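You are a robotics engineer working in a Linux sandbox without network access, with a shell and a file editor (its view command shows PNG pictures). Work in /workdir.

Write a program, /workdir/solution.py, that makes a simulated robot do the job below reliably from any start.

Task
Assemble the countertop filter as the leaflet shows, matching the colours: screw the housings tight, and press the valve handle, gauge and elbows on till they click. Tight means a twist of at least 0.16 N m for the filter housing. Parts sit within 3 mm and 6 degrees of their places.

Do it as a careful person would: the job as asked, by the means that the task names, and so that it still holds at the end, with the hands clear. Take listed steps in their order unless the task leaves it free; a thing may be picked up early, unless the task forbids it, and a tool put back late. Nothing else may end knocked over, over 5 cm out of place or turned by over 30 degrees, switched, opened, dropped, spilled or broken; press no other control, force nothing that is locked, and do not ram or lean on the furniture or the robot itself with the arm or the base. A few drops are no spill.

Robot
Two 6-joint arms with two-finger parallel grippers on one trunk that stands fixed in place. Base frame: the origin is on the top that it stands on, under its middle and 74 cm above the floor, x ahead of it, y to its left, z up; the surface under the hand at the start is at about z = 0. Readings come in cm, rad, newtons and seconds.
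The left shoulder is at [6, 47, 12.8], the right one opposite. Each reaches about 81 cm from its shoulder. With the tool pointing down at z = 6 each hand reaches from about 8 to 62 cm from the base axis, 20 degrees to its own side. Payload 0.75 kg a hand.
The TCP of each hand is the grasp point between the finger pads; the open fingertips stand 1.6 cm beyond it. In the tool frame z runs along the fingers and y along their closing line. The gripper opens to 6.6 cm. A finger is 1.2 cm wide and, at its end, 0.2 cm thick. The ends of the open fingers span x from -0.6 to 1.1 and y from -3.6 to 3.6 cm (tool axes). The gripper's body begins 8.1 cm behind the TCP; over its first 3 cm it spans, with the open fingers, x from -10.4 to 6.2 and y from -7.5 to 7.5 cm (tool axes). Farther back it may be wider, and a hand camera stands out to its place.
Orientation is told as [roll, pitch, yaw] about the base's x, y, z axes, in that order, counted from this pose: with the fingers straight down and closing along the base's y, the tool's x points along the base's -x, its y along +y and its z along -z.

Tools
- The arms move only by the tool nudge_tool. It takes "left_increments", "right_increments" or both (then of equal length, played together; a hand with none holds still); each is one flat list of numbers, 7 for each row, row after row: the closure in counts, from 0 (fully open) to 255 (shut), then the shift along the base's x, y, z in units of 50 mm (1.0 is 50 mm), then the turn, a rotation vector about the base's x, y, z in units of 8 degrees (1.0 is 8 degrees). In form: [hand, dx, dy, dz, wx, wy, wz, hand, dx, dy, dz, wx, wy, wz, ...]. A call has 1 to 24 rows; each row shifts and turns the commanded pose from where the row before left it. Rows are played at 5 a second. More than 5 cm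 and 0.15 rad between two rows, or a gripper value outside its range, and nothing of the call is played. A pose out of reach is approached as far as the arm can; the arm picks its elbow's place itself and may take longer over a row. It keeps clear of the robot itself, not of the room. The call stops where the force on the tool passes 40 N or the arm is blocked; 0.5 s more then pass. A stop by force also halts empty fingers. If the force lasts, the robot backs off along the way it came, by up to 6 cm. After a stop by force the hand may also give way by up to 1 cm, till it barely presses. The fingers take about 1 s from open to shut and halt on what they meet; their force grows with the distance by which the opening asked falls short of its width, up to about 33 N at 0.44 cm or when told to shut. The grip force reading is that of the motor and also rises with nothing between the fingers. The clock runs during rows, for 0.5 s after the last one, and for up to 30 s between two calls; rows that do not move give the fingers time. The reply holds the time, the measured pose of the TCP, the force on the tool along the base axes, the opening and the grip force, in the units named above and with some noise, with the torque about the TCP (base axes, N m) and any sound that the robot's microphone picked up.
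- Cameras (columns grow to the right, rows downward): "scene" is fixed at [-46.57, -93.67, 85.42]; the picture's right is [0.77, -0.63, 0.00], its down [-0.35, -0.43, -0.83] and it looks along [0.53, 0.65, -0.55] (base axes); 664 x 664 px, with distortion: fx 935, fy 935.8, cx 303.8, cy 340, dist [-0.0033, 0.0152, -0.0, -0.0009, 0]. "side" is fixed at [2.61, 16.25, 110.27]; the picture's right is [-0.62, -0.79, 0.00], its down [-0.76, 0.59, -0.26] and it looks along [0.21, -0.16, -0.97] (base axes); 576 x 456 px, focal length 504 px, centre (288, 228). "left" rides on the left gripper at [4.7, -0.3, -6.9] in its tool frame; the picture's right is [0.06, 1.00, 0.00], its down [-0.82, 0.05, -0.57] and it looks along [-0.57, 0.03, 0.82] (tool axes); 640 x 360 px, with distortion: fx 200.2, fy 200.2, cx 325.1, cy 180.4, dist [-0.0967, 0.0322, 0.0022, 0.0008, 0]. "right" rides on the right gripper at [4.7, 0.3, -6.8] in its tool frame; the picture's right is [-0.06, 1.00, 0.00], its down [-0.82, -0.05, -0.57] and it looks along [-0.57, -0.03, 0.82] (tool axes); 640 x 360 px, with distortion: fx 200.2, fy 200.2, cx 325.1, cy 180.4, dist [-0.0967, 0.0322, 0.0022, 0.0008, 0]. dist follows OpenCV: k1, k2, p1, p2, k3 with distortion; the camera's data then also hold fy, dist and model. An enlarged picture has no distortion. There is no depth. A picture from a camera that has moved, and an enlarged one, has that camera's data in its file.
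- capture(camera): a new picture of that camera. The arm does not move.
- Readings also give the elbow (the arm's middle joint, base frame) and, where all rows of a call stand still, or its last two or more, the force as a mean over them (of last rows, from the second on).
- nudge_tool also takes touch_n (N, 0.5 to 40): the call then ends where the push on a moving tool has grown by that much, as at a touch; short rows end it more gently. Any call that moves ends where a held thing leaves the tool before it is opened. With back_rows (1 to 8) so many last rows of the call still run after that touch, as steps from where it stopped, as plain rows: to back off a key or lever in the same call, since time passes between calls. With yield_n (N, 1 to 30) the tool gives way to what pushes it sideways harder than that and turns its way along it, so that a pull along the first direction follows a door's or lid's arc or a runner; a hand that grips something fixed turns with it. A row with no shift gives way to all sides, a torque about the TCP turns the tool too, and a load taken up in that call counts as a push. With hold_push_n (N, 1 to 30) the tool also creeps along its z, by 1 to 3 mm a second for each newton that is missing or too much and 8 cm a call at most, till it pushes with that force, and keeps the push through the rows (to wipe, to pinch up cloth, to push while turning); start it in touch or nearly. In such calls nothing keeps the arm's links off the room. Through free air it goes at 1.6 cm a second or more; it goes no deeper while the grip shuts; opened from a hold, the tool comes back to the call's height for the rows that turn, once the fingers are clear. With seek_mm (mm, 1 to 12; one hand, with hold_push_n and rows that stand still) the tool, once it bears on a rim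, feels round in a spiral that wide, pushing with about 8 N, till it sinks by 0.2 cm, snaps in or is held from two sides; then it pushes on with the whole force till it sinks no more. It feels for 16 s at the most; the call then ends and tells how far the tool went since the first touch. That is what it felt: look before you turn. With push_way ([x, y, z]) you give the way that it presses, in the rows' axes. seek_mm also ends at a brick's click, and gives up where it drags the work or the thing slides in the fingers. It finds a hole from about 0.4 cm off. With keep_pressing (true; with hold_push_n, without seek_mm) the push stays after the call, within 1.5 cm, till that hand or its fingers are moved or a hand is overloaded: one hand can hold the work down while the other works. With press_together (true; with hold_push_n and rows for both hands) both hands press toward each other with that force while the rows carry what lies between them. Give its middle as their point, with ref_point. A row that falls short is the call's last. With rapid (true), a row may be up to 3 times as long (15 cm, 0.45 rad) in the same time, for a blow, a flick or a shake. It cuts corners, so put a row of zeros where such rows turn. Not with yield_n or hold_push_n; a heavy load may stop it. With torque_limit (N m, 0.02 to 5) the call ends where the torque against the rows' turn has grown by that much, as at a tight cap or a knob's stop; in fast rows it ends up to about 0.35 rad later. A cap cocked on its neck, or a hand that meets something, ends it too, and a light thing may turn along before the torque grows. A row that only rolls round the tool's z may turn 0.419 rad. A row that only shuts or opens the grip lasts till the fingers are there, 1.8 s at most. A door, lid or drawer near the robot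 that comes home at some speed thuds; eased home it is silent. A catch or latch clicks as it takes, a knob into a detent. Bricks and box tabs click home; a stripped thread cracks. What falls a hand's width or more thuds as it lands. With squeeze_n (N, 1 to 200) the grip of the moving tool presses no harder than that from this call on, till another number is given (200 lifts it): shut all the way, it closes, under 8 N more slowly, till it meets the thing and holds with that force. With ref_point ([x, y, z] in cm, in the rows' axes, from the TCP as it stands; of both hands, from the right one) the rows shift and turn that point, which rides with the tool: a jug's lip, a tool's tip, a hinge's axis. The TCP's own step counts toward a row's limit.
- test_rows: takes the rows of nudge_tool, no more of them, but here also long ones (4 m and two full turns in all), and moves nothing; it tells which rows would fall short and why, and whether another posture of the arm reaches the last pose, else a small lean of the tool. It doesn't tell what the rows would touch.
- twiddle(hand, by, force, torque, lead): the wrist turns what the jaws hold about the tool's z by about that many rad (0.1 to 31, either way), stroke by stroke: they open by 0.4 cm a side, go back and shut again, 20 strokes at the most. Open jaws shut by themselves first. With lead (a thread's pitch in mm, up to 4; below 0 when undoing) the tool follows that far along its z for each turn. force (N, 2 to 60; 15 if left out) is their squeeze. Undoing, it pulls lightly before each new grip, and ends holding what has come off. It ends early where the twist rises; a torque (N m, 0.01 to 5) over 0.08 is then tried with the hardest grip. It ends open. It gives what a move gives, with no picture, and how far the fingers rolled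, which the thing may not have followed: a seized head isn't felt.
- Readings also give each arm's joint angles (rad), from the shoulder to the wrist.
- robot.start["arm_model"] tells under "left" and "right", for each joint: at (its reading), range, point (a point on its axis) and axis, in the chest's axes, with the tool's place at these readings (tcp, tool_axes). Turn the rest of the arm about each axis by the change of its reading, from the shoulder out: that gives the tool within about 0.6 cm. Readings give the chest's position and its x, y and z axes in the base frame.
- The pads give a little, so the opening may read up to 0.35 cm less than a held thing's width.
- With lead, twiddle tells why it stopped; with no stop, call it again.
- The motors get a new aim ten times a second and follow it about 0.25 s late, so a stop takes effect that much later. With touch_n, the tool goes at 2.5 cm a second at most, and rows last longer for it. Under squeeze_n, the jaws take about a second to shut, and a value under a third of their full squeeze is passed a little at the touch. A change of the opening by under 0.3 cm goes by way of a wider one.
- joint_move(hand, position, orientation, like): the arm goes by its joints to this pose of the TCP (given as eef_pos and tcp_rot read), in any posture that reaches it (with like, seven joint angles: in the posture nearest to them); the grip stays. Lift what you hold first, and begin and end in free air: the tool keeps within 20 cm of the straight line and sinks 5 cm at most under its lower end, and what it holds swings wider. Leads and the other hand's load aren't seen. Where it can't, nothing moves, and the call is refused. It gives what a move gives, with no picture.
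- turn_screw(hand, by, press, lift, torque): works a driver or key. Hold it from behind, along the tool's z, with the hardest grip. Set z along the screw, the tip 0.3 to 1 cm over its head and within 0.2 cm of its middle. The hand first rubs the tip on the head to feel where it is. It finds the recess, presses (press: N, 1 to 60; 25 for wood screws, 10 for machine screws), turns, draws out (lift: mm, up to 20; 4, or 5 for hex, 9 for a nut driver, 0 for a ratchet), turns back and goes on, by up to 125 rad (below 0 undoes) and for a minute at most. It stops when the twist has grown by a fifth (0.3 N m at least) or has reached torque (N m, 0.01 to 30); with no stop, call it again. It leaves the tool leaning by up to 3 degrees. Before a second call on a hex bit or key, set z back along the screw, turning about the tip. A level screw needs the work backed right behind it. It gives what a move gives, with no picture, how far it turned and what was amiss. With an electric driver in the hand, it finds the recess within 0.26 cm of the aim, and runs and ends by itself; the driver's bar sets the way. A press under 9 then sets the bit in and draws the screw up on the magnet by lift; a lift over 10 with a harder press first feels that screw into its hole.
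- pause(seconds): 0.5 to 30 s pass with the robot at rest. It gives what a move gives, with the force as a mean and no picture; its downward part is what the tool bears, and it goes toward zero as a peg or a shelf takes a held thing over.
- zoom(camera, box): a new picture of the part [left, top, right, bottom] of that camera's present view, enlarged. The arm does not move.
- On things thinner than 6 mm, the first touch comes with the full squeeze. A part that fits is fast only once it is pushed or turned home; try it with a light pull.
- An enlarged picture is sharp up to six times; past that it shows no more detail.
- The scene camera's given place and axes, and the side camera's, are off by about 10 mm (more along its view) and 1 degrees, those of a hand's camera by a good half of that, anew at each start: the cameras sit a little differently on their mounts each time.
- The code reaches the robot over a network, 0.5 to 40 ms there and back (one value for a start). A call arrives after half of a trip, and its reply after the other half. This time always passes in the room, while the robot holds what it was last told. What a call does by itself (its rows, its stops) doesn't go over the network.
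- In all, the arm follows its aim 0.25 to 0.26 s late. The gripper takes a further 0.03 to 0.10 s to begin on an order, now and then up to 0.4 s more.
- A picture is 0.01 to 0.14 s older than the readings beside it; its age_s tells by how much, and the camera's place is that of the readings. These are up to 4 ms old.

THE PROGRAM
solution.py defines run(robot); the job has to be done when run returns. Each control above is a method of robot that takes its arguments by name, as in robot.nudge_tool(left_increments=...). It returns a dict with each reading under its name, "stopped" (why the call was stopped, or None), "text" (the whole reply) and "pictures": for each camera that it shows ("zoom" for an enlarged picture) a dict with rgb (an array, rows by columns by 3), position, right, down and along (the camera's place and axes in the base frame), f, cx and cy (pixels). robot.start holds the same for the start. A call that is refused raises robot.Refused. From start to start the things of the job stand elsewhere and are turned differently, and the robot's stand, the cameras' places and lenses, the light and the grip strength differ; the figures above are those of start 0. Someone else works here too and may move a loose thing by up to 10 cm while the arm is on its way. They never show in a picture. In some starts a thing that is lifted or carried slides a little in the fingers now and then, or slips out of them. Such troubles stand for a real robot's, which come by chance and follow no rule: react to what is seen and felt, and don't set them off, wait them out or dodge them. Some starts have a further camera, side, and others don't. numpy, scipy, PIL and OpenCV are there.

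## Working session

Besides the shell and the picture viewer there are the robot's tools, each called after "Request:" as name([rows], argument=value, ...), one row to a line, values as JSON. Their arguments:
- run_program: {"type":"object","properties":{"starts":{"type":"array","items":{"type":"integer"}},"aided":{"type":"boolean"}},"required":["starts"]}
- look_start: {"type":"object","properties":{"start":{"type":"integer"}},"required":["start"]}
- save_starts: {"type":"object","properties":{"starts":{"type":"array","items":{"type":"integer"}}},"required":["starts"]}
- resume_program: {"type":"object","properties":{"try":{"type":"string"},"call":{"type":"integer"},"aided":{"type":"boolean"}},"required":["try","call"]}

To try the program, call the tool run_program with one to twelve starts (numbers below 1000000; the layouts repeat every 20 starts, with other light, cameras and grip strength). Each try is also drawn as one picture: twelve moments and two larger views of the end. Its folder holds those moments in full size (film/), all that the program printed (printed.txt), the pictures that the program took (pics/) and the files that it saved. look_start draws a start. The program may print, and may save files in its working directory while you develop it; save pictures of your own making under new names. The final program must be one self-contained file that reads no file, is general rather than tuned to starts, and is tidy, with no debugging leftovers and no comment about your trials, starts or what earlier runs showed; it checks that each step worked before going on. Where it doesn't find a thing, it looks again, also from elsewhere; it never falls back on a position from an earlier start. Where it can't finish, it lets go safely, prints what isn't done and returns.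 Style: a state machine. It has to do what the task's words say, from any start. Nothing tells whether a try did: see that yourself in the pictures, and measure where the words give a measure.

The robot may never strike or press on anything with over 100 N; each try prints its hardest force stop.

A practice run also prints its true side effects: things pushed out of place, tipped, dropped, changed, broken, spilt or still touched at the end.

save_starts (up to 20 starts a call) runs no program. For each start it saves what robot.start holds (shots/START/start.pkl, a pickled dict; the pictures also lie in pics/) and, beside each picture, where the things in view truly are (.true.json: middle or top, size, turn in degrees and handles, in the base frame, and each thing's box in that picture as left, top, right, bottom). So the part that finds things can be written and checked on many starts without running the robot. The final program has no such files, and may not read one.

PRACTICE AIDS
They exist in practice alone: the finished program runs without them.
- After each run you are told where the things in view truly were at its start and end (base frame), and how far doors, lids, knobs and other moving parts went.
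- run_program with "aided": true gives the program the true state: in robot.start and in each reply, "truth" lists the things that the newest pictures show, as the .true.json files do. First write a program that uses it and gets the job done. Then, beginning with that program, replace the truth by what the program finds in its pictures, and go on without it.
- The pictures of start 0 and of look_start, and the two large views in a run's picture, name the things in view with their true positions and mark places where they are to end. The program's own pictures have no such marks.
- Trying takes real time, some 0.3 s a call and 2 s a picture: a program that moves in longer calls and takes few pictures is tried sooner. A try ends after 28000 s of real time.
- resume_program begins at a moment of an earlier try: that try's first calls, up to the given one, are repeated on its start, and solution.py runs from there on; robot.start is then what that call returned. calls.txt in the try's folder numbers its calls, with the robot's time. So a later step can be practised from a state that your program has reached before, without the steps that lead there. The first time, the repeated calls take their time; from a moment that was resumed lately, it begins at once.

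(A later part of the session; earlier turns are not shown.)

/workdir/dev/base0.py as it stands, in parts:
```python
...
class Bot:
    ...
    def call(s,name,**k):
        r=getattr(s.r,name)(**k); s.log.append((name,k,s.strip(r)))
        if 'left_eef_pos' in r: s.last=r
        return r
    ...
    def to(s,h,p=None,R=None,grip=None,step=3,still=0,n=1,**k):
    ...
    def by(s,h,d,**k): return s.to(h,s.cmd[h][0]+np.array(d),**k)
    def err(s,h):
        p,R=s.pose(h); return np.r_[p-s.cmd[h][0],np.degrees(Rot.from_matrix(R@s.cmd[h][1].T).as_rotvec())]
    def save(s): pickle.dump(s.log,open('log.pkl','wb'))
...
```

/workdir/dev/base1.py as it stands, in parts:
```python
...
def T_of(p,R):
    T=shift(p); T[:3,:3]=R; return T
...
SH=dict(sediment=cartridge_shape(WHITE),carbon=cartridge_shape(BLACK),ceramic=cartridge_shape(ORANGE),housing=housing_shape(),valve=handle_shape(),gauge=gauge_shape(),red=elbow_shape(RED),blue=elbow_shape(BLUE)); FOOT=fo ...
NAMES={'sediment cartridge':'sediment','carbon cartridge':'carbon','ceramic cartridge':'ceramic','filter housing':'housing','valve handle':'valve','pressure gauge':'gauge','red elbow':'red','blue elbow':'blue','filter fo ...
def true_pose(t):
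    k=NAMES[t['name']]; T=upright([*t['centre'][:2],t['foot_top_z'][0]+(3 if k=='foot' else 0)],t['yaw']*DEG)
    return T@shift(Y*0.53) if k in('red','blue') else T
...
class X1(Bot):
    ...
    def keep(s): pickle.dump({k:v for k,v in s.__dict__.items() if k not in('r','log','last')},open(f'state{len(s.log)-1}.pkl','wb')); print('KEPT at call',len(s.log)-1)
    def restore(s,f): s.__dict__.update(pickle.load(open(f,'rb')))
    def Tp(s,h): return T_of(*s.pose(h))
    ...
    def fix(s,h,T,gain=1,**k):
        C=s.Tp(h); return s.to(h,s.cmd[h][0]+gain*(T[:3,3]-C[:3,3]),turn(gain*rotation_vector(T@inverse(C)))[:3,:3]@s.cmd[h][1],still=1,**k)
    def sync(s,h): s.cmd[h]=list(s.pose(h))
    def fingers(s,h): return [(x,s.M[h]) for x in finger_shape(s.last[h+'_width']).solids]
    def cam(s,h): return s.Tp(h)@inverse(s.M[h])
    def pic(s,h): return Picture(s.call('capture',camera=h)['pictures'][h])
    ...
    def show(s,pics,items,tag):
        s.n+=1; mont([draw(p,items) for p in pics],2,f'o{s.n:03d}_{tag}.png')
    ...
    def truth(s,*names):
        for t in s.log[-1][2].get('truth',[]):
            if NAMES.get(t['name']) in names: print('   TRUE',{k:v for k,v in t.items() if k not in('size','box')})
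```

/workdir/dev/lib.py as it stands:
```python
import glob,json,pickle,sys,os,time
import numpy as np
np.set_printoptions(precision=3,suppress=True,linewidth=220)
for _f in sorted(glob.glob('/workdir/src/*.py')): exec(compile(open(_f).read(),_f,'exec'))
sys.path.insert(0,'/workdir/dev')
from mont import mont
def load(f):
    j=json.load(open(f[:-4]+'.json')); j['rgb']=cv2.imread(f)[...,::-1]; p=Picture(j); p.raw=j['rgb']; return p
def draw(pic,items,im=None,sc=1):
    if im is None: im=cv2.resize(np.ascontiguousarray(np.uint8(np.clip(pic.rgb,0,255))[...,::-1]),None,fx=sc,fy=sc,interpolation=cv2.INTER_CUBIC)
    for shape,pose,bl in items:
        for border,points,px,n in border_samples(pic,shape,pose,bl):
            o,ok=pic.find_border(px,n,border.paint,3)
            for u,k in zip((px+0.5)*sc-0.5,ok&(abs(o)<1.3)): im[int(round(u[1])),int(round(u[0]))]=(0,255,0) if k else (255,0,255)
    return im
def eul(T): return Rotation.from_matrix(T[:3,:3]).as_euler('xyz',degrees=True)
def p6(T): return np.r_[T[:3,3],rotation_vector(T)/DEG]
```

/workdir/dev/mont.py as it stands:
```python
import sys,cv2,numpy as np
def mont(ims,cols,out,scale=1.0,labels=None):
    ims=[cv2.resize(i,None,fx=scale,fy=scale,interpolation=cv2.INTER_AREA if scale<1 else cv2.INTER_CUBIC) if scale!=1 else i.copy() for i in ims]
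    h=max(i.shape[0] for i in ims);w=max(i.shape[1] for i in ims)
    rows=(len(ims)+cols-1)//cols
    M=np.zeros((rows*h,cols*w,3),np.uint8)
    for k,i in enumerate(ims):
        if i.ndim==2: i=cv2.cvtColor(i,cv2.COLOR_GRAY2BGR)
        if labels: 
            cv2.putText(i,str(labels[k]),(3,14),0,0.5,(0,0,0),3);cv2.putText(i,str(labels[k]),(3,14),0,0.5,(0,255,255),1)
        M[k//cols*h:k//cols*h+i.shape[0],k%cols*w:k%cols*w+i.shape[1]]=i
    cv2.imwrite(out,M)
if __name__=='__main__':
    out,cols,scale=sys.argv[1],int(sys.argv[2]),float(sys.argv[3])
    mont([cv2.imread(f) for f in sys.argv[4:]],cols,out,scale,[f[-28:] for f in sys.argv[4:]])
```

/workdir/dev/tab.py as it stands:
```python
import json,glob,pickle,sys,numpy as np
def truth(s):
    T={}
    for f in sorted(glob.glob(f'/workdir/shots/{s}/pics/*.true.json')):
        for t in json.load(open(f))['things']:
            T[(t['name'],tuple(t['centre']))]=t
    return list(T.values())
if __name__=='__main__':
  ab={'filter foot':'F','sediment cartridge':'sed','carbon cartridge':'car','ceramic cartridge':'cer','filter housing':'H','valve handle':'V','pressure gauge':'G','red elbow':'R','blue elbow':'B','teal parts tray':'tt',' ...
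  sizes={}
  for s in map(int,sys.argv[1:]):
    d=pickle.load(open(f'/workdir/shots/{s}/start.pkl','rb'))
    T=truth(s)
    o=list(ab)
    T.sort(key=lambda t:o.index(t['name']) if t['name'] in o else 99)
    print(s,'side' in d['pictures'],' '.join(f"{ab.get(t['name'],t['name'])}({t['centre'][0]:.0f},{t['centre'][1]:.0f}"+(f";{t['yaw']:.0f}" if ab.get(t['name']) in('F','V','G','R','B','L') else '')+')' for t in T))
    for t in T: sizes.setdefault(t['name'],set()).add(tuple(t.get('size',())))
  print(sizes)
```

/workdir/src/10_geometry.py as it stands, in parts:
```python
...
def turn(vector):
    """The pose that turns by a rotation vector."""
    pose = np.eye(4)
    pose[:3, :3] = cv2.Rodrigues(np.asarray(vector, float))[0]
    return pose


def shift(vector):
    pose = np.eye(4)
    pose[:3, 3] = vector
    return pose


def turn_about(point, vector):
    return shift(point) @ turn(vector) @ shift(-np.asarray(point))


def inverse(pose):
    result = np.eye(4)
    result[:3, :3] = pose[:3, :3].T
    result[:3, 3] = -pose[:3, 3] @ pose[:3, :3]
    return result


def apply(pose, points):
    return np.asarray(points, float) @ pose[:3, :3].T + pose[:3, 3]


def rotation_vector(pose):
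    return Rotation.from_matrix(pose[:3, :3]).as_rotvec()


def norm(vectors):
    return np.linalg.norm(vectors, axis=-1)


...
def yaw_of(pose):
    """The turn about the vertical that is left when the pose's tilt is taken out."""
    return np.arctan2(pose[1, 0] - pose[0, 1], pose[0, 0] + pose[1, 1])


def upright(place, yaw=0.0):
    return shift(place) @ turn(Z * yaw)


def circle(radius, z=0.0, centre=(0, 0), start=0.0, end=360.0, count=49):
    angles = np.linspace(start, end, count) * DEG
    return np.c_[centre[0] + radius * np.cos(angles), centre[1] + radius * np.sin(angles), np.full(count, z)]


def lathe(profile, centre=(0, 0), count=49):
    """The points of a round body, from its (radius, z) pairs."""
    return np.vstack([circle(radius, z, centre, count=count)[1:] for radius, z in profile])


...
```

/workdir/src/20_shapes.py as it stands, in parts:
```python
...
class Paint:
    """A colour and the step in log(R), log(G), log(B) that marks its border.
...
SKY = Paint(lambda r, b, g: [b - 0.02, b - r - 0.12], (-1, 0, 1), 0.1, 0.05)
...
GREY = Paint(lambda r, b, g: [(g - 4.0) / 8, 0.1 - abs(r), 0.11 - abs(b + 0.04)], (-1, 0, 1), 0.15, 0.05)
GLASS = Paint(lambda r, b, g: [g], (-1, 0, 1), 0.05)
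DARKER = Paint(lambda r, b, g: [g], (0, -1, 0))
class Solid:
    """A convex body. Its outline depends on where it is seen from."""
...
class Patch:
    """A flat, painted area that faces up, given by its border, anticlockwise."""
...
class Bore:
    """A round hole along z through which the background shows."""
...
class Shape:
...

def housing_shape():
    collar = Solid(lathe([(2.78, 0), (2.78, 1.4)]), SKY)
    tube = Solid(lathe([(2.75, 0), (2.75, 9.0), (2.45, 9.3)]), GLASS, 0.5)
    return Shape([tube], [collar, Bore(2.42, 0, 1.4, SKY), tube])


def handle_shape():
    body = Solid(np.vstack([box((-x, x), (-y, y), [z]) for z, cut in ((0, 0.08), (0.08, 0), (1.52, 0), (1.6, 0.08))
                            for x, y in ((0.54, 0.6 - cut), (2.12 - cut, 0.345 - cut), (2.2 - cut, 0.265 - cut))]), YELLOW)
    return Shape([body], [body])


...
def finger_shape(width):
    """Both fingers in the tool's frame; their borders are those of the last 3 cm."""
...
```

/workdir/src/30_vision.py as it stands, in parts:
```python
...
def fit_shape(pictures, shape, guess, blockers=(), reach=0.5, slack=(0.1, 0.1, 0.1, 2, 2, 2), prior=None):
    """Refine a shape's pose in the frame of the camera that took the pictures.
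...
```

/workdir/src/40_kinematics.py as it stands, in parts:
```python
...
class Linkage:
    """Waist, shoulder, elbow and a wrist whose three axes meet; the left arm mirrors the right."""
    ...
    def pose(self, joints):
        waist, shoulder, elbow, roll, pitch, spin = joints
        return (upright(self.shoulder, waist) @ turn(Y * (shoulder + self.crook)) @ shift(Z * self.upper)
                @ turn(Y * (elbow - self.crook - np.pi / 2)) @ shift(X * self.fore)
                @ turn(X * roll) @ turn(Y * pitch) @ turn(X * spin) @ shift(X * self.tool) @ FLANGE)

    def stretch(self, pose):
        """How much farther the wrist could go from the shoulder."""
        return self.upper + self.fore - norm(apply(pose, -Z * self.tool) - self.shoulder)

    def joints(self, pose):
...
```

View /workdir/v/a.png

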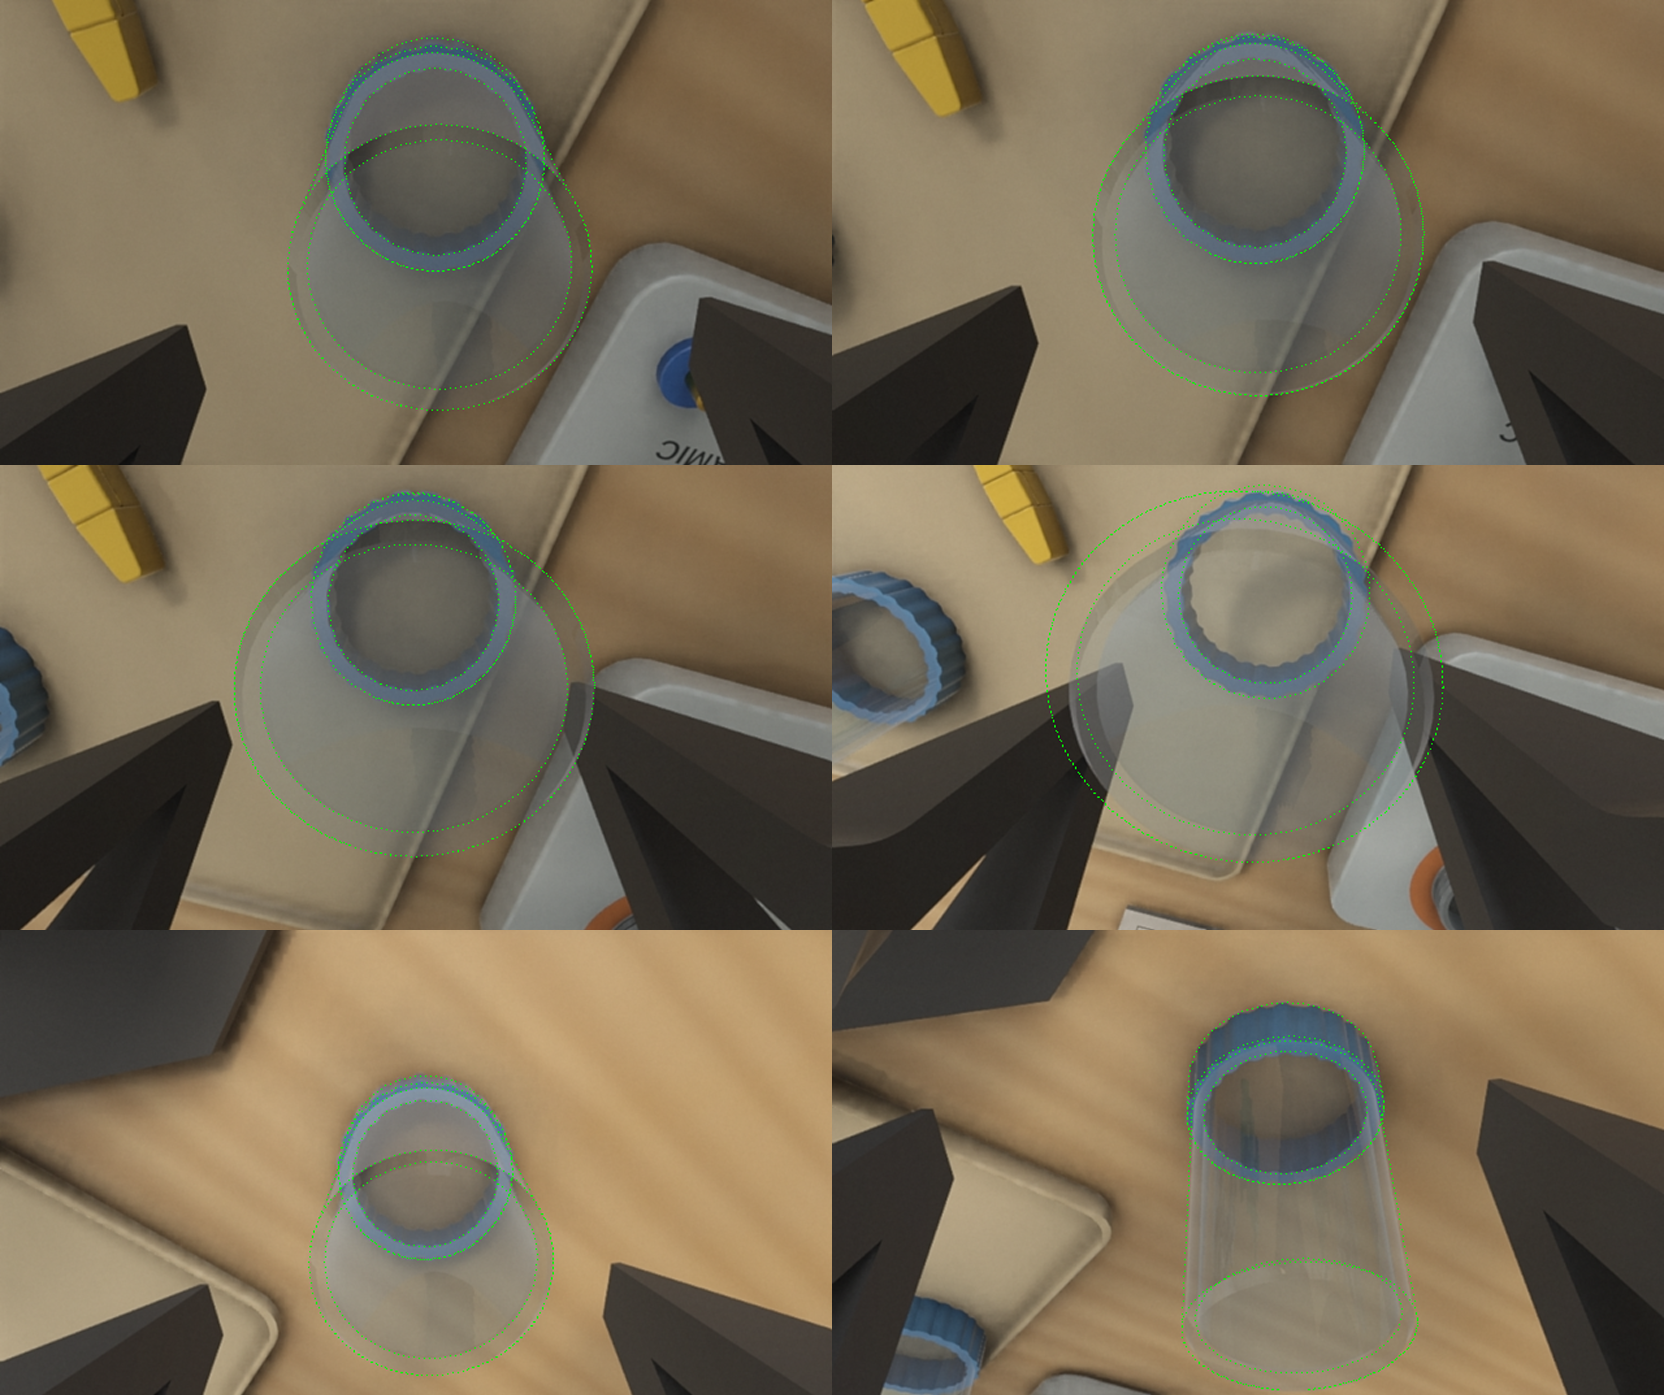

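```bash
cd /workdir && python3 - <<'E'
import re
s=open('src/20_shapes.py').read()
a=s.index('def housing_shape');b=s.index('def handle_shape')
s=s[:a]+'''def housing_shape():
    collar = Solid(lathe([(2.96, 0), (2.96, 1.6)]), SKY)
    tube = Solid(lathe([(2.8, 1.6), (2.8, 9.3)]), GLASS, 0.4)
    lid = [Patch(circle(2.8, 9.3), GLASS, 0.4), Patch(circle(2.5, 9.0), GLASS, 0.4)]
    return Shape([Solid(lathe([(2.96, 0), (2.96, 1.6), (2.8, 9.3)], count=25), GLASS)], [collar, Bore(2.46, 0, 1.6, SKY), tube, *lid])


'''+s[b:]
s=s.replace("GLASS = Paint(lambda r, b, g: [g], (-1, 0, 1), 0.05)","GLASS = Paint(lambda r, b, g: [g], None, 0.04)")
open('src/20_shapes.py','w').write(s)
E
cat > dev/t2.py <<'E'
from lib import *
F,Ts=pickle.load(open('hfit.pkl','rb')); S=housing_shape(); rs=np.random.RandomState(0); ims=[]
st=pickle.load(open('../runs/011_start4/state33.pkl','rb')); M=st['M']['right']
L=[(r,n,shift(T[3:])@turn(T[:3])) for (r,n,c),T in zip(F,Ts)]
L[3]=(L[3][0],21,L[3][2]@shift([0,0,-.4]))
for k,(r,n,T) in enumerate(L+[('011_start4',n,None) for n in (27,30,33,37,40,50)]):
    p=load(f'../runs/{r}/pics/{n:03d}_zoom.png'); bl=[(x,M) for x in finger_shape(5.28 if 20<n<100 else 6.6).solids]
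    if T is None: T=H
    f=fit_shape([p],S,T,bl,reach=0.3,slack=(.1,.1,.01,2,2,2)); T=f.pose
    if 20<n<100: H=T
    out=[]
    for i in range(12):
        G=T@shift(rs.randn(3)*[.12,.12,.3])@turn_about([0,0,5],rs.randn(3)*[.02,.02,0]); g=fit_shape([p],S,G,bl,reach=0.35,slack=(.1,.1,.01,2,2,2)); out.append(np.r_[p6(inverse(T)@g.pose),g.share])
    out=np.array(out); print(n,round(f.share,2),p6(inverse(M)@T)[:3],(inverse(M)@T)[:3,2],'|',np.median(abs(out),0),(abs(out[:,:3]).max(1)>0.1).sum(),out[:,-1].min().round(2),out[:,-1].max().round(2))
    ims.append(draw(p,[(S,T,bl)]))
mont(ims,3,'../v/a.png',0.9)
E
cd dev && python3 t2.py
```

```text
7 0.63 [-0.761 -0.451 15.229] [ 0.009  0.035 -0.999] | [0.009 0.002 0.001 0.012 0.051 0.021 0.626] 3 0.38 0.64
10 0.63 [-0.698 -0.091 12.981] [ 0.096  0.024 -0.995] | [0.001 0.001 0.001 0.004 0.005 0.005 0.63 ] 2 0.27 0.64
13 0.66 [0.197 0.513 9.571] [ 0.095 -0.01  -0.995] | [0.001 0.002 0.    0.016 0.006 0.01  0.667] 1 0.37 0.68
21 0.51 [-0.446  0.127  8.731] [ 0.162 -0.019 -0.987] | [0.014 0.025 0.116 0.787 0.407 0.031 0.499] 6 0.32 0.74
114 0.71 [-1.277  0.281 14.671] [ 0.026  0.014 -1.   ] | [0.002 0.001 0.003 0.007 0.009 0.011 0.709] 0 0.51 0.75
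120 0.62 [-6.258  1.652 16.494] [-0.242 -0.017 -0.97 ] | [0.095 0.082 0.183 0.379 0.305 0.019 0.485] 7 0.26 0.63
27 0.56 [-0.447  0.128  8.738] [ 0.159 -0.013 -0.987] | [0.006 0.029 0.082 0.892 1.352 0.023 0.637] 2 0.38 0.73
30 0.57 [-0.429  0.103  8.735] [ 0.148 -0.009 -0.989] | [0.016 0.017 0.067 0.488 0.57  0.009 0.536] 4 0.27 0.7
33 0.69 [-0.29   0.138  8.834] [ 0.11  -0.016 -0.994] | [0.001 0.002 0.001 0.011 0.009 0.013 0.686] 1 0.51 0.69
37 0.68 [0.152 0.093 8.85 ] [ 0.048 -0.009 -0.999] | [0.003 0.011 0.002 0.068 0.02  0.02  0.685] 3 0.34 0.7
40 0.69 [0.285 0.06  8.849] [ 0.03  -0.005 -1.   ] | [0.003 0.003 0.001 0.016 0.014 0.042 0.69 ] 4 0.32 0.7
50 0.47 [0.7   0.148 8.8  ] [-0.024 -0.016 -1.   ] | [0.034 0.017 0.037 0.614 1.001 0.043 0.488] 2 0.42 0.57
```

View /workdir/v/a.png

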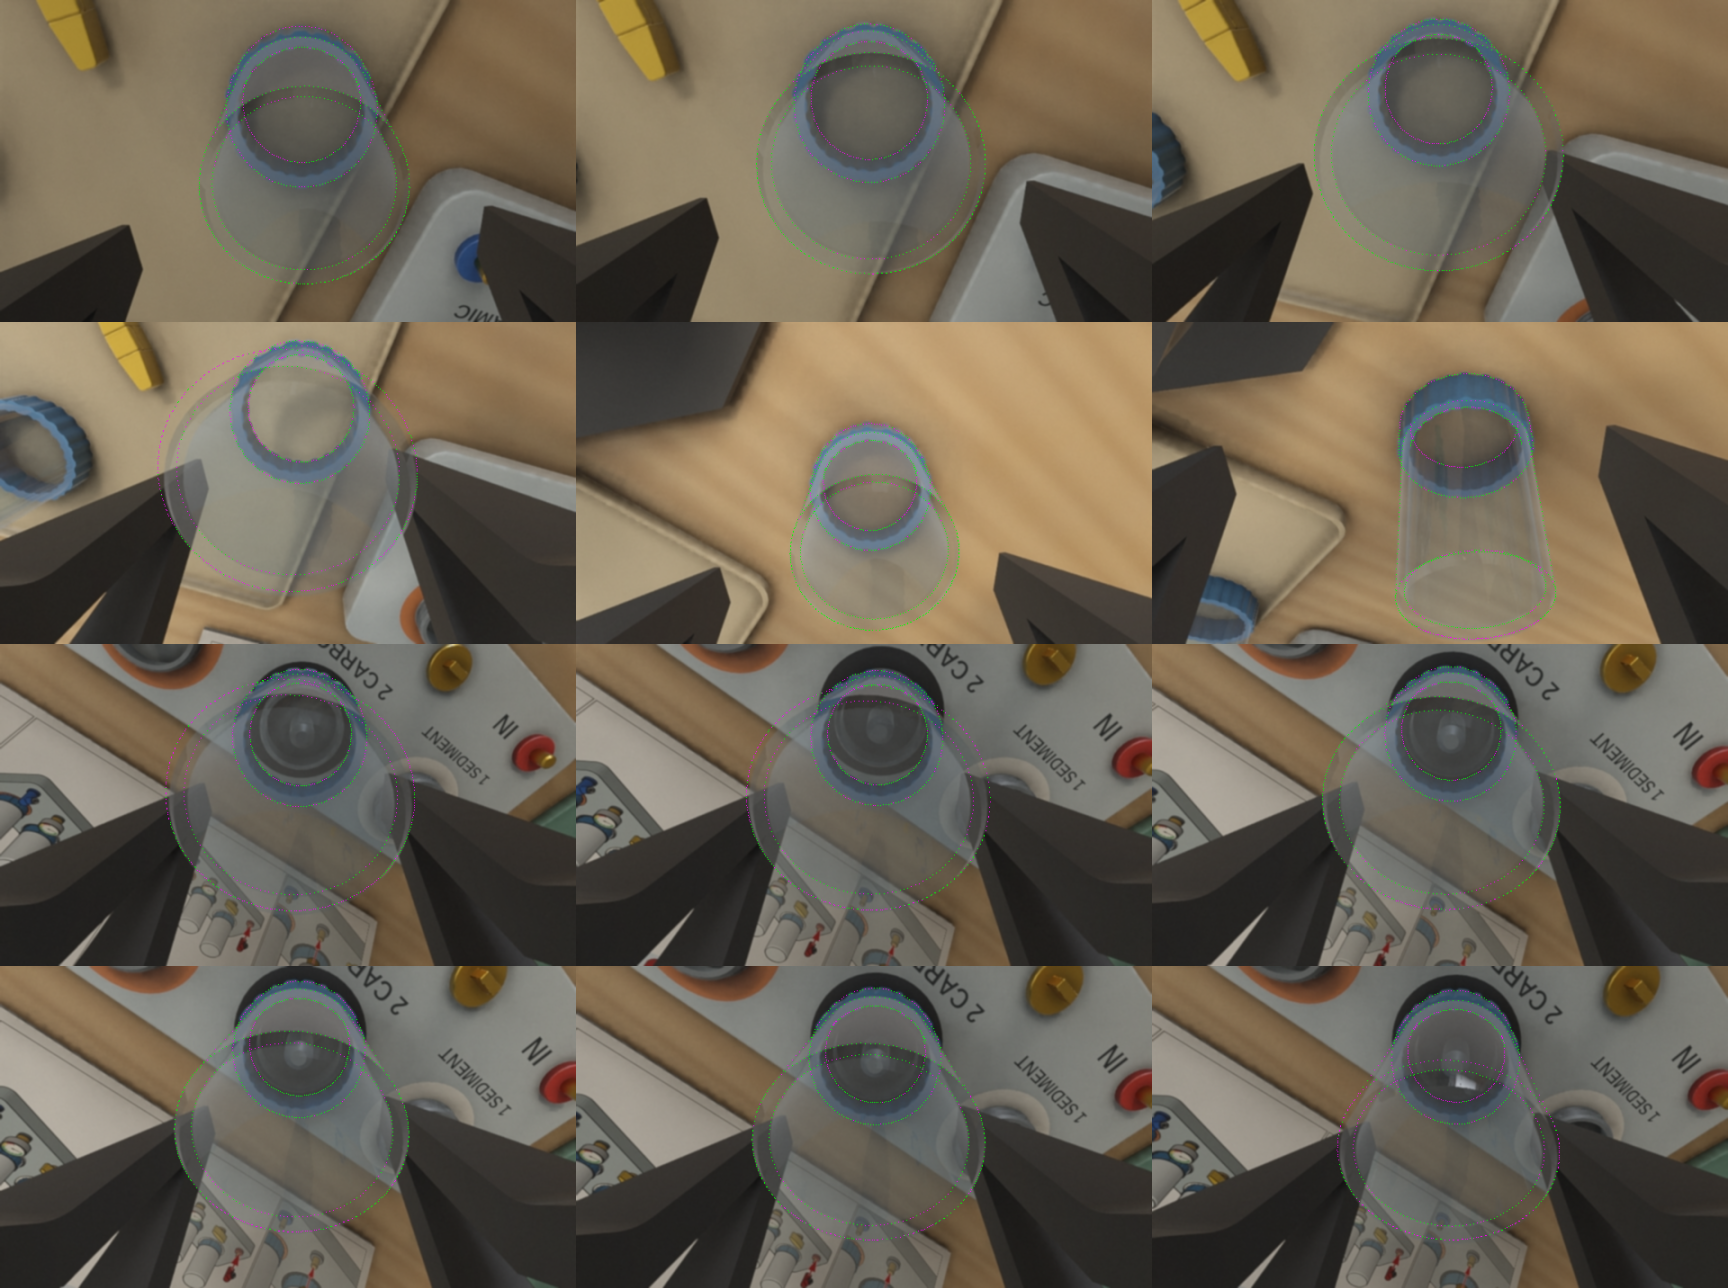

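```bash
cd /workdir && cat >> dev/base1.py <<'E'
    def foot(s,h,extra=(),first=False,tag='foot'):
        p=s.pic(h); G=inverse(s.cam(h))@s.W[h]; bl=s.fingers(h)+[(x,G@T) for k,T in extra for x in SH[k].solids]
        if first: G=fit_shape([p],FOOT,G,bl,reach=2).pose
        f=fit_shape([p],FOOT,G,bl,reach=0.6); s.W[h]=s.cam(h)@f.pose; s.show([p],[(FOOT,f.pose,bl)],tag); E=inverse(s.W[h])@s.Tp(h)
        print(' tool in foot',E[:3,3],E[:3,2],round(f.share,2),'F',s.last[h+'_ft_force'],'T',s.last[h+'_wrist_torque'],'spin',s.last[h+'_joint angles'][-1],'w',s.last[h+'_width'],'t',s.last['time']); return E
E
cat dev/base1.py - > solution.py <<'E'
def run(robot):
    b=X1(robot); h='right'; b.restore('/workdir/runs/011_start4/state33.pkl')
    seat=shift([*SOCKETS['carbon'],0]); ex=[('housing',seat@shift(Z*0.9))]
    b.foot(h,ex); b.truth('housing')
    b.to(h,grip=0,still=2); b.foot(h,ex); b.truth('housing')
    yaw=yaw_of(inverse(b.W[h])@b.Tp(h)@POINT_DOWN)
    G=seat@upright([0,0,0.9+7.3+1.6],yaw)@POINT_DOWN
    for i in range(3):
        b.fix(h,b.W[h]@G); b.foot(h,ex)
    b.truth('housing'); b.keep()
    for i in range(4):
        r=b.call('twiddle',hand=h,by=6.0,force=15,torque=0.25,lead=3); print(r['text'][:900]); b.foot(h,ex); b.truth('housing','foot')
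    b.save()
E
```

```text
(no output)
```

Request:
resume_program(try="011_start4", call=33, aided=true)

```text
start 4: the program ran to its end; ended at 213 s after 17 calls; force stops 0; side effects: none; picture: runs/012_start4/film.png
truly, at the start (base frame, cm): filter foot middle [34.8, -12.0, 2.7], turned -86.0 degrees; sediment cartridge middle [14.3, 16.5, 4.1], turned -90.0 degrees; carbon cartridge middle [34.6, 17.0, 4.5], turned -135.0 degrees; ceramic cartridge middle [32.6, 28.1, 4.5], turned -164.0 degrees; filter housing middle [9.4, -29.5, 4.7], turned -19.0 degrees; filter housing middle [37.0, -47.3, 5.1], turned 161.0 degrees; filter housing middle [29.6, -33.7, 5.1], turned 119.0 degrees; valve handle middle [29.6, -42.6, 1.2], turned -140.0 degrees; pressure gauge middle [48.0, 36.3, 1.4], turned -132.0 degrees; red elbow middle [23.3, 12.6, 2.0], turned 23.0 degrees; blue elbow middle [16.1, 29.9, 1.6], turned 75.0 degrees; teal parts tray middle [30.5, 19.0, 0.7], turned -90.0 degrees; filter leaflet middle [57.6, -14.2, 13.3], turned -89.0 degrees; beige parts tray middle [30.5, -42.0, 0.6], turned -90.0 degrees
truly, at the end (base frame, cm): filter foot middle [34.8, -12.0, 2.7], turned -86.0 degrees; sediment cartridge middle [14.3, 16.5, 4.1], turned -90.0 degrees; carbon cartridge middle [34.6, 17.0, 4.5], turned -135.0 degrees; ceramic cartridge middle [32.6, 28.1, 4.5], turned -164.0 degrees; filter housing middle [9.4, -29.5, 4.7], turned -19.0 degrees; filter housing middle [37.0, -47.3, 5.1], turned 161.0 degrees; filter housing middle [37.6, -11.8, 7.7], turned 149.0 degrees; valve handle middle [29.6, -42.6, 1.2], turned -140.0 degrees; pressure gauge middle [48.0, 36.3, 1.4], turned -132.0 degrees; red elbow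 middle [23.3, 12.6, 2.0], turned 23.0 degrees; blue elbow middle [16.1, 29.9, 1.6], turned 75.0 degrees; filter leaflet middle [57.6, -14.2, 13.3], turned -89.0 degrees; beige parts tray middle [30.5, -42.0, 0.6], turned -90.0 degrees; teal parts tray middle [30.5, 19.0, 0.7], turned -90.0 degrees
02]
right_eef_pos: [37.71, -11.6, 10.41]
right_tcp_rot: [-0.002, 0.007, -1.195]
right_ft_force: [1.6, 2.1, -0.3]
right_mean force: [2.21, 2.79, 1.05]
right_wrist_torque: [-0.06, 0.03, 0.06]
right_width: 6.61
right_grip_force: 0.1
right_joint angles: [0.838, 0.445, 0.0, 1.358, 0.009, 1.337, 2.03]
right_elbow: [18.3, -33.41, 37.31]
chest position: [-0.01, 0.0, 12.83]
chest axes: [[1.0, 0.0, 0.0], [0.0, 1.0, 0.0], [0.0, 0.0, 1.0]]
fingers rolled: 6.004
strokes: 3
 tool in foot [0.123 2.884 7.595] [-0.01  -0.029 -1.   ] 0.98 F [1.6, 2.1, -0.3] T [-0.06, 0.03, 0.06] spin 2.03 w 6.61 t 183.4
   TRUE {'name': 'filter foot', 'centre': [34.8, -12.0, 2.7], 'yaw': -86.0, 'tilt': 0, 'foot_top_z': [0.0, 5.4]}
   TRUE {'name': 'filter housing', 'centre': [9.4, -29.5, 4.7], 'yaw': -19.0, 'tilt': 0, 'foot_top_z': [0.0, 9.3]}
   TRUE {'name': 'filter housing', 'centre': [37.0, -47.3, 5.1], 'yaw': 161.0, 'tilt': 0, 'foot_top_z': [0.4, 9.7]}
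   TRUE {'name': 'filter housing', 'centre': [37.6, -11.8, 7.8], 'yaw': -124.0, 'tilt': 0, 'foot_top_z': [3.1, 12.4]}
time: 212.6
left_eef_pos: [29.97, 41.9, 28.38]
left_tcp_rot: [-0.014, 0.0, 0.0]
left_ft_force: [0.5, 0.8, 0.5]
left_mean force: [-0.2, 0.02, 0.04]
left_wrist_torque: [-0.01, -0.01, 0.05]
left_width: 6.61
left_grip_force: 0.1
left_joint angles: [0.197, -0.361, 0.0, 1.752, 0.014, 1.749, 0.199]
left_elbow: [1.1, 48.01, 43.02]
right_eef_pos: [37.73, -11.24, 10.66]
right_tcp_rot: [0.004, -0.009, 1.222]
right_ft_force: [0.7, 0.1, -0.4]
right_mean force: [0.07, 0.08, -0.19]
right_wrist_torque: [0.02, -0.04, -0.02]
right_width: 6.61
right_grip_force: 0.0
right_joint angles: [0.843, 0.45, 0.0, 1.342, 0.007, 1.344, -0.382]
right_elbow: [18.22, -33.3, 37.21]
chest position: [-0.01, 0.0, 12.83]
chest axes: [[1.0, 0.0, 0.0], [0.0, 1.0, 0.0], [0.0, 0.0, 1.0]]
fingers rolled: 1.431
strokes: 3
stopped: the twist at the wrist rose to the torque asked for
 tool in foot [-0.121  2.868  7.886] [-0.019 -0.016 -1.   ] 0.95 F [0.7, 0.1, -0.4] T [0.02, -0.04, -0.02] spin -0.382 w 6.61 t 212.6
   TRUE {'name': 'filter foot', 'centre': [34.8, -12.0, 2.7], 'yaw': -86.0, 'tilt': 0, 'foot_top_z': [0.0, 5.4]}
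   TRUE {'name': 'filter housing', 'centre': [9.4, -29.5, 4.7], 'yaw': -19.0, 'tilt': 0, 'foot_top_z': [0.0, 9.3]}
   TRUE {'name': 'filter housing', 'centre': [37.0, -47.3, 5.1], 'yaw': 161.0, 'tilt': 0, 'foot_top_z': [0.4, 9.7]}
   TRUE {'name': 'filter housing', 'centre': [37.6, -11.8, 7.7], 'yaw': 149.0, 'tilt': 0, 'foot_top_z': [3.0, 12.3]}
```

```bash
cd /workdir && grep -E "tool in foot|37\.[5-7], -11\.[7-9], [78]|rolled|strokes|stopped|filter foot" runs/012_start4/printed.txt | cut -c1-200
```

```text
 tool in foot [-0.252  2.9    9.35 ] [ 0.005  0.03  -1.   ] 0.97 F [3.2, 5.3, 7.1] T [-0.15, 0.09, 0.02] spin 0.059 w 5.25 t 23.3
 tool in foot [-0.251  2.893  9.359] [ 0.004  0.031 -1.   ] 0.97 F [-0.7, -1.6, -0.8] T [0.02, 0.0, -0.01] spin 0.059 w 6.61 t 25.7
   TRUE {'name': 'filter housing', 'centre': [37.6, -11.8, 8.6], 'yaw': 143.0, 'tilt': 0, 'foot_top_z': [3.9, 13.2]}
 tool in foot [0.353 2.394 9.417] [ 0.017 -0.013 -1.   ] 0.94 F [-3.8, -3.5, -0.9] T [0.02, -0.04, -0.02] spin 0.045 w 6.61 t 26.8
 tool in foot [-0.051  2.79   9.83 ] [ 0.003  0.001 -1.   ] 0.97 F [-3.3, -3.4, 0.2] T [0.0, 0.0, -0.06] spin 0.045 w 6.61 t 27.9
 tool in foot [0.013 2.926 9.835] [-0.005 -0.001 -1.   ] 0.98 F [-2.6, -1.7, -0.6] T [-0.09, 0.01, -0.04] spin 0.038 w 6.61 t 29.0
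   TRUE {'name': 'filter housing', 'centre': [37.6, -11.8, 8.6], 'yaw': 143.0, 'tilt': 0, 'foot_top_z': [3.9, 13.2]}
fingers rolled: 6.004
strokes: 4
 tool in foot [0.013 2.825 9.532] [-0.    -0.021 -1.   ] 0.96 F [0.2, -0.7, -0.2] T [0.02, -0.05, 0.08] spin 2.342 w 6.61 t 76.1
   TRUE {'name': 'filter foot', 'centre': [34.8, -12.0, 2.7], 'yaw': -86.0, 'tilt': 0, 'foot_top_z': [0.0, 5.4]}
   TRUE {'name': 'filter housing', 'centre': [37.6, -11.8, 8.3], 'yaw': 161.0, 'tilt': 0, 'foot_top_z': [3.6, 12.9]}
fingers rolled: 5.306
strokes: 5
 tool in foot [0.373 2.807 8.112] [-0.006 -0.035 -0.999] 0.99 F [3.1, 3.1, 0.4] T [-0.05, 0.0, 0.08] spin 2.335 w 6.61 t 149.6
   TRUE {'name': 'filter foot', 'centre': [34.8, -12.0, 2.7], 'yaw': -86.0, 'tilt': 0, 'foot_top_z': [0.0, 5.4]}
   TRUE {'name': 'filter housing', 'centre': [37.6, -11.8, 8.0], 'yaw': -139.0, 'tilt': 0, 'foot_top_z': [3.4, 12.7]}
fingers rolled: 6.004
strokes: 3
 tool in foot [0.123 2.884 7.595] [-0.01  -0.029 -1.   ] 0.98 F [1.6, 2.1, -0.3] T [-0.06, 0.03, 0.06] spin 2.03 w 6.61 t 183.4
   TRUE {'name': 'filter foot', 'centre': [34.8, -12.0, 2.7], 'yaw': -86.0, 'tilt': 0, 'foot_top_z': [0.0, 5.4]}
   TRUE {'name': 'filter housing', 'centre': [37.6, -11.8, 7.8], 'yaw': -124.0, 'tilt': 0, 'foot_top_z': [3.1, 12.4]}
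fingers rolled: 1.431
strokes: 3
stopped: the twist at the wrist rose to the torque asked for
 tool in foot [-0.121  2.868  7.886] [-0.019 -0.016 -1.   ] 0.95 F [0.7, 0.1, -0.4] T [0.02, -0.04, -0.02] spin -0.382 w 6.61 t 212.6
   TRUE {'name': 'filter foot', 'centre': [34.8, -12.0, 2.7], 'yaw': -86.0, 'tilt': 0, 'foot_top_z': [0.0, 5.4]}
   TRUE {'name': 'filter housing', 'centre': [37.6, -11.8, 7.7], 'yaw': 149.0, 'tilt': 0, 'foot_top_z': [3.0, 12.3]}
```

```bash
cd /workdir/dev && cat > t3.py <<'E'
from base1 import *
from tab import truth
for s in range(20):
    d=pickle.load(open(f'/workdir/shots/{s}/start.pkl','rb')); K={h:Linkage(d['arm_model'][h],np.array(d['chest position'])) for h in('left','right')}
    T={}
    for t in truth(s):
        if t['name'] in NAMES: T.setdefault(NAMES[t['name']],[]).append(true_pose(t))
    F=T['foot'][0]; r=lambda p:'%2.0f/%2.0f'%tuple(norm(p[:2]-K[h].shoulder[:2]) for h in K)
    print(f'{s:2d} y{yaw_of(F)/DEG:4.0f}',*[f"{k[:3]} {r(T[k][0][:3,3]) if k in T else '--'}>{r(apply(F,[*v,0]))}" for k,v in {**SOCKETS,**STUBS}.items()],'H',*[r(x[:3,3]) for x in T['housing']],K['left'].shoulder)
E
python3 t3.py
```

```text
 0 y 177 sed 37/69>62/52 car 45/74>58/48 cer 45/83>54/44 red 41/96>59/60 val 62/35>54/56 gau 30/70>49/53 blu 39/58>46/51 H 71/43 97/22 71/29 [ 6.01 47.02 12.8 ]
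 1 y -92 sed 17/80>56/55 car 22/89>63/47 cer 48/64>71/41 red 23/73>49/55 val 66/31>56/48 gau 36/79>64/40 blu 35/90>72/34 H 73/25 95/24 97/33 [ 6.   46.99 12.78]
 2 y-180 sed 39/97>61/55 car 33/76>57/50 cer 45/73>54/46 red 17/89>58/63 val 96/36>53/58 gau 66/44>49/54 blu 23/76>46/52 H 92/31 63/35 74/39 [ 6.   47.01 12.79]
 3 y -79 sed 31/79>54/60 car 38/59>62/54 cer 22/77>70/49 red 33/68>48/58 val 81/15>56/52 gau 19/88>64/46 blu 49/79>72/41 H 67/31 95/26 89/30 [ 5.99 47.   12.81]
 4 y -86 sed 32/64>59/54 car 41/70>67/47 cer 33/80>75/42 red 38/62>53/53 val 93/24>60/46 gau 43/93>68/39 blu 19/78>76/34 H 77/18 99/31 84/27 [ 5.99 47.   12.83]
 5 y-167 sed 37/60>59/54 car 41/88>57/48 cer 36/84>56/42 red 22/74>54/61 val 98/15>51/56 gau 43/100>49/51 blu 18/83>49/47 H 83/14 73/33 77/49 [ 6.01 47.   12.81]
 6 y -92 sed 43/96>56/53 car 33/64>64/46 cer 22/82>72/39 red 48/50>50/54 val 106/24>57/46 gau 43/70>65/39 blu 54/73>72/32 H 67/54 102/39 87/34 [ 6.  47.  12.8]
 7 y 172 sed 45/85>59/54 car 47/72>54/50 cer 35/62>50/48 red 35/69>57/62 val 71/29>51/59 gau 17/87>46/56 blu 42/66>42/55 H 69/40 74/45 98/25 [ 6.01 46.98 12.79]
 8 y  80 sed 39/58>68/44 car 38/99>61/52 cer 36/77>55/60 red 41/89>75/46 val 91/17>69/52 gau 24/76>63/59 blu 36/71>58/66 H 85/31 99/28 65/35 [ 5.98 47.   12.81]
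 9 y-145 sed 32/82>63/54 car 51/92>64/46 cer 28/69>66/38 red 41/95>56/60 val 93/42>56/52 gau 27/95>58/45 blu 20/88>60/38 H 67/27 91/22 82/26 [ 6.01 46.99 12.82]
10 y -95 sed 41/79>56/60 car 34/93>63/52 cer 23/82>70/45 red 47/76>49/60 val 85/16>55/53 gau 33/83>63/45 blu 57/68>70/38 H 82/34 65/34 95/30 [ 5.99 46.99 12.78]
11 y -90 sed 48/77>55/58 car 25/83>62/51 cer 36/72>70/45 red 17/84>48/58 val 90/26>55/51 gau 46/69>63/44 blu 57/64>70/37 H 91/35 102/27 79/16 [ 6.02 46.99 12.81]
12 y -87 sed 45/68>58/59 car 25/90>65/52 cer 32/81>73/46 red 26/77>51/58 val 89/17>58/51 gau 27/67>66/44 blu 40/54>73/39 H 55/40 68/27 93/27 [ 6.02 47.02 12.79]
13 y -90 sed 31/79>55/58 car 26/73>62/51 cer 53/82>70/45 red 42/58>48/58 val 71/54>55/51 gau 48/48>63/44 blu 43/90>70/37 H 64/35 99/30 87/32 [ 6.   47.01 12.8 ]
14 y  94 sed 21/73>71/43 car 50/92>63/49 cer 16/88>55/56 red 35/93>77/47 val 95/40>70/51 gau 51/46>63/57 blu 49/78>56/63 H 68/35 88/15 94/33 [ 6.  47.  12.8]
15 y 119 sed 30/68>64/36 car 63/60>56/42 cer 44/96>47/48 red 41/74>66/41 val 83/19>58/44 gau 20/86>50/50 blu 26/77>42/55 H 98/31 102/42 80/46 [ 6.   47.01 12.79]
16 y   2 sed 35/67>55/47 car 16/86>58/51 cer 29/66>62/57 red 42/56>60/39 val 94/42>63/43 gau 27/81>66/49 blu 57/69>70/54 H 81/16 91/22 86/34 [ 6.01 46.99 12.78]
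17 y -90 sed 46/70>55/58 car 20/75>62/51 cer 33/84>70/45 red 54/46>48/58 val 75/20>55/51 gau 67/57>63/44 blu 39/57>70/37 H 65/34 95/41 84/39 [ 5.99 47.01 12.79]
18 y -90 sed 35/77>55/58 car 50/92>62/51 cer 22/89>70/45 red 44/80>48/58 val 101/36>55/51 gau 70/56>63/44 blu 45/73>70/37 H 56/42 86/21 88/35 [ 6.   46.99 12.79]
19 y  91 sed 49/95>63/34 car 14/81>55/43 cer 30/79>46/51 red 40/65>68/35 val 98/16>61/42 gau 45/79>52/49 blu 24/75>45/57 H 101/23 88/22 86/42 [ 6.   47.   12.79]
```

```bash
cd /workdir/dev && cat > t4.py <<'E'
from base1 import *
def jac(K,q):
    T=K.pose(q); J=[]
    for i in range(6):
        d=K.pose(q+1e-5*np.eye(6)[i]); J.append(np.r_[(d[:3,3]-T[:3,3])/100,rotation_vector(d@inverse(T))]/1e-5)
    return np.array(J).T
def rp(r,h): return T_of(r[h+'_eef_pos'],Rotation.from_euler('xyz',r[h+'_tcp_rot']).as_matrix())@POINT_DOWN
if __name__=='__main__':
  for run in sorted(glob.glob('../runs/0*/log.pkl')):
    L=pickle.load(open(run,'rb')); st=L[0][2]
    if 'arm_model' not in st or st['time']>0: continue
    for h in('left','right'):
        K=Linkage(st['arm_model'][h],np.array(st['chest position'])); aim=rp(st,h); D=[];Tq=[]
        for n,k,r in L[1:]:
            if n not in('nudge_tool','capture','zoom','pause','test_rows'): break
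            if n=='nudge_tool' and h+'_increments' in k:
                if r['stopped']: break
                for row in np.reshape(k[h+'_increments'],(-1,7)): aim=shift(row[1:4]*5)@turn_about(aim[:3,3],row[4:]*8*DEG)@aim
                if K.stretch(aim)<2: break
                q=K.joints(rp(r,h)); D.append(K.joints(aim)-q); Tq.append(jac(K,q).T@np.r_[r[h+'_ft_force'],r[h+'_wrist_torque']])
        if len(D)>8:
            D=np.array(D);Tq=np.array(Tq); print(run[8:20],h,len(D),' '.join('%6.1f %5.1f (%.2f)'%(-np.polyfit(D[:,i],Tq[:,i],1)[0],1000*np.polyfit(Tq[:,i],D[:,i],1)[1],np.corrcoef(D[:,i],Tq[:,i])[0,1]) for i in range(6)))
E
python3 t4.py
```

```text
007_start4/l left 41    3.8  -7.0 (-0.12)   16.8   3.7 (-0.47)   31.6  -2.6 (-0.58)   -1.5  11.3 (0.11)   -2.3 -13.3 (0.10)    1.5 -10.5 (-0.40)
007_start4/l right 26    1.6   7.9 (-0.23)   11.6  10.4 (-0.62)   39.0  12.9 (-0.55)   -4.2  -8.8 (0.36)   -2.6 -28.5 (0.12)    0.5   5.7 (-0.17)
009_start13/ right 121   22.2   4.9 (-0.20)   38.5   7.8 (-0.53)   83.1 -16.9 (-0.46)   -0.7 -11.1 (0.01)   58.0   4.0 (-0.51)    4.9   6.6 (-0.49)
011_start4/l right 18    5.6  11.4 (-0.18)  115.2  10.8 (-0.47)  107.9  -6.5 (-0.62)   -2.2 -16.5 (0.13)   -1.9  -7.9 (0.04)    1.5  15.3 (-0.43)
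```

```bash
cd /workdir && tail -3 runs/012_start4/calls.txt; ls runs/012_start4/*.pkl; cat dev/base1.py - > solution.py <<'E'
def run(robot):
    b=X1(robot); h='right'; b.restore(glob.glob('/workdir/runs/012_start4/state*.pkl')[0]); b.sync(h)
    seat=shift([*SOCKETS['carbon'],0]); ex=[('housing',seat)]
    b.foot(h,ex)
    yaw=yaw_of(inverse(b.W[h])@b.Tp(h)@POINT_DOWN)
    G=seat@upright([0,0,7.0+1.6],yaw)@POINT_DOWN
    for i in range(3):
        b.fix(h,b.W[h]@G); b.foot(h,ex)
    def rep(tag,r): print(tag,b.err(h).round(2),r[h+'_mean force'],r[h+'_wrist_torque'],r[h+'_width'],r['stopped'])
    rep('shut',b.to(h,grip=255,still=3,squeeze_n=200))
    for d in([0,0,-1],[0,0,-1],[0,0,-1],[0,0,1],[0,0,1],[0,0,1]): rep(d,b.by(h,d,still=2))
    b.foot(h,ex)
    for a in(-2,-2,-2,-2,8): rep(a,b.to(h,R=turn(Z*a*DEG)[:3,:3]@b.cmd[h][1],still=2))
    b.foot(h,ex); b.truth('foot','housing')
    for d in([1,0,0],[-1,0,0],[-1,0,0],[1,0,0],[0,1,0],[0,-1,0],[0,-1,0],[0,1,0],[0,0,1],[0,0,1],[0,0,-2]): rep(d,b.by(h,d,still=2))
    b.foot(h,ex); b.truth('foot')
    b.to(h,grip=0,still=3); b.save()
E
```

```text
48 183.4 s capture
49 212.6 s twiddle
50 212.6 s capture
runs/012_start4/log.pkl
runs/012_start4/state9.pkl
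```

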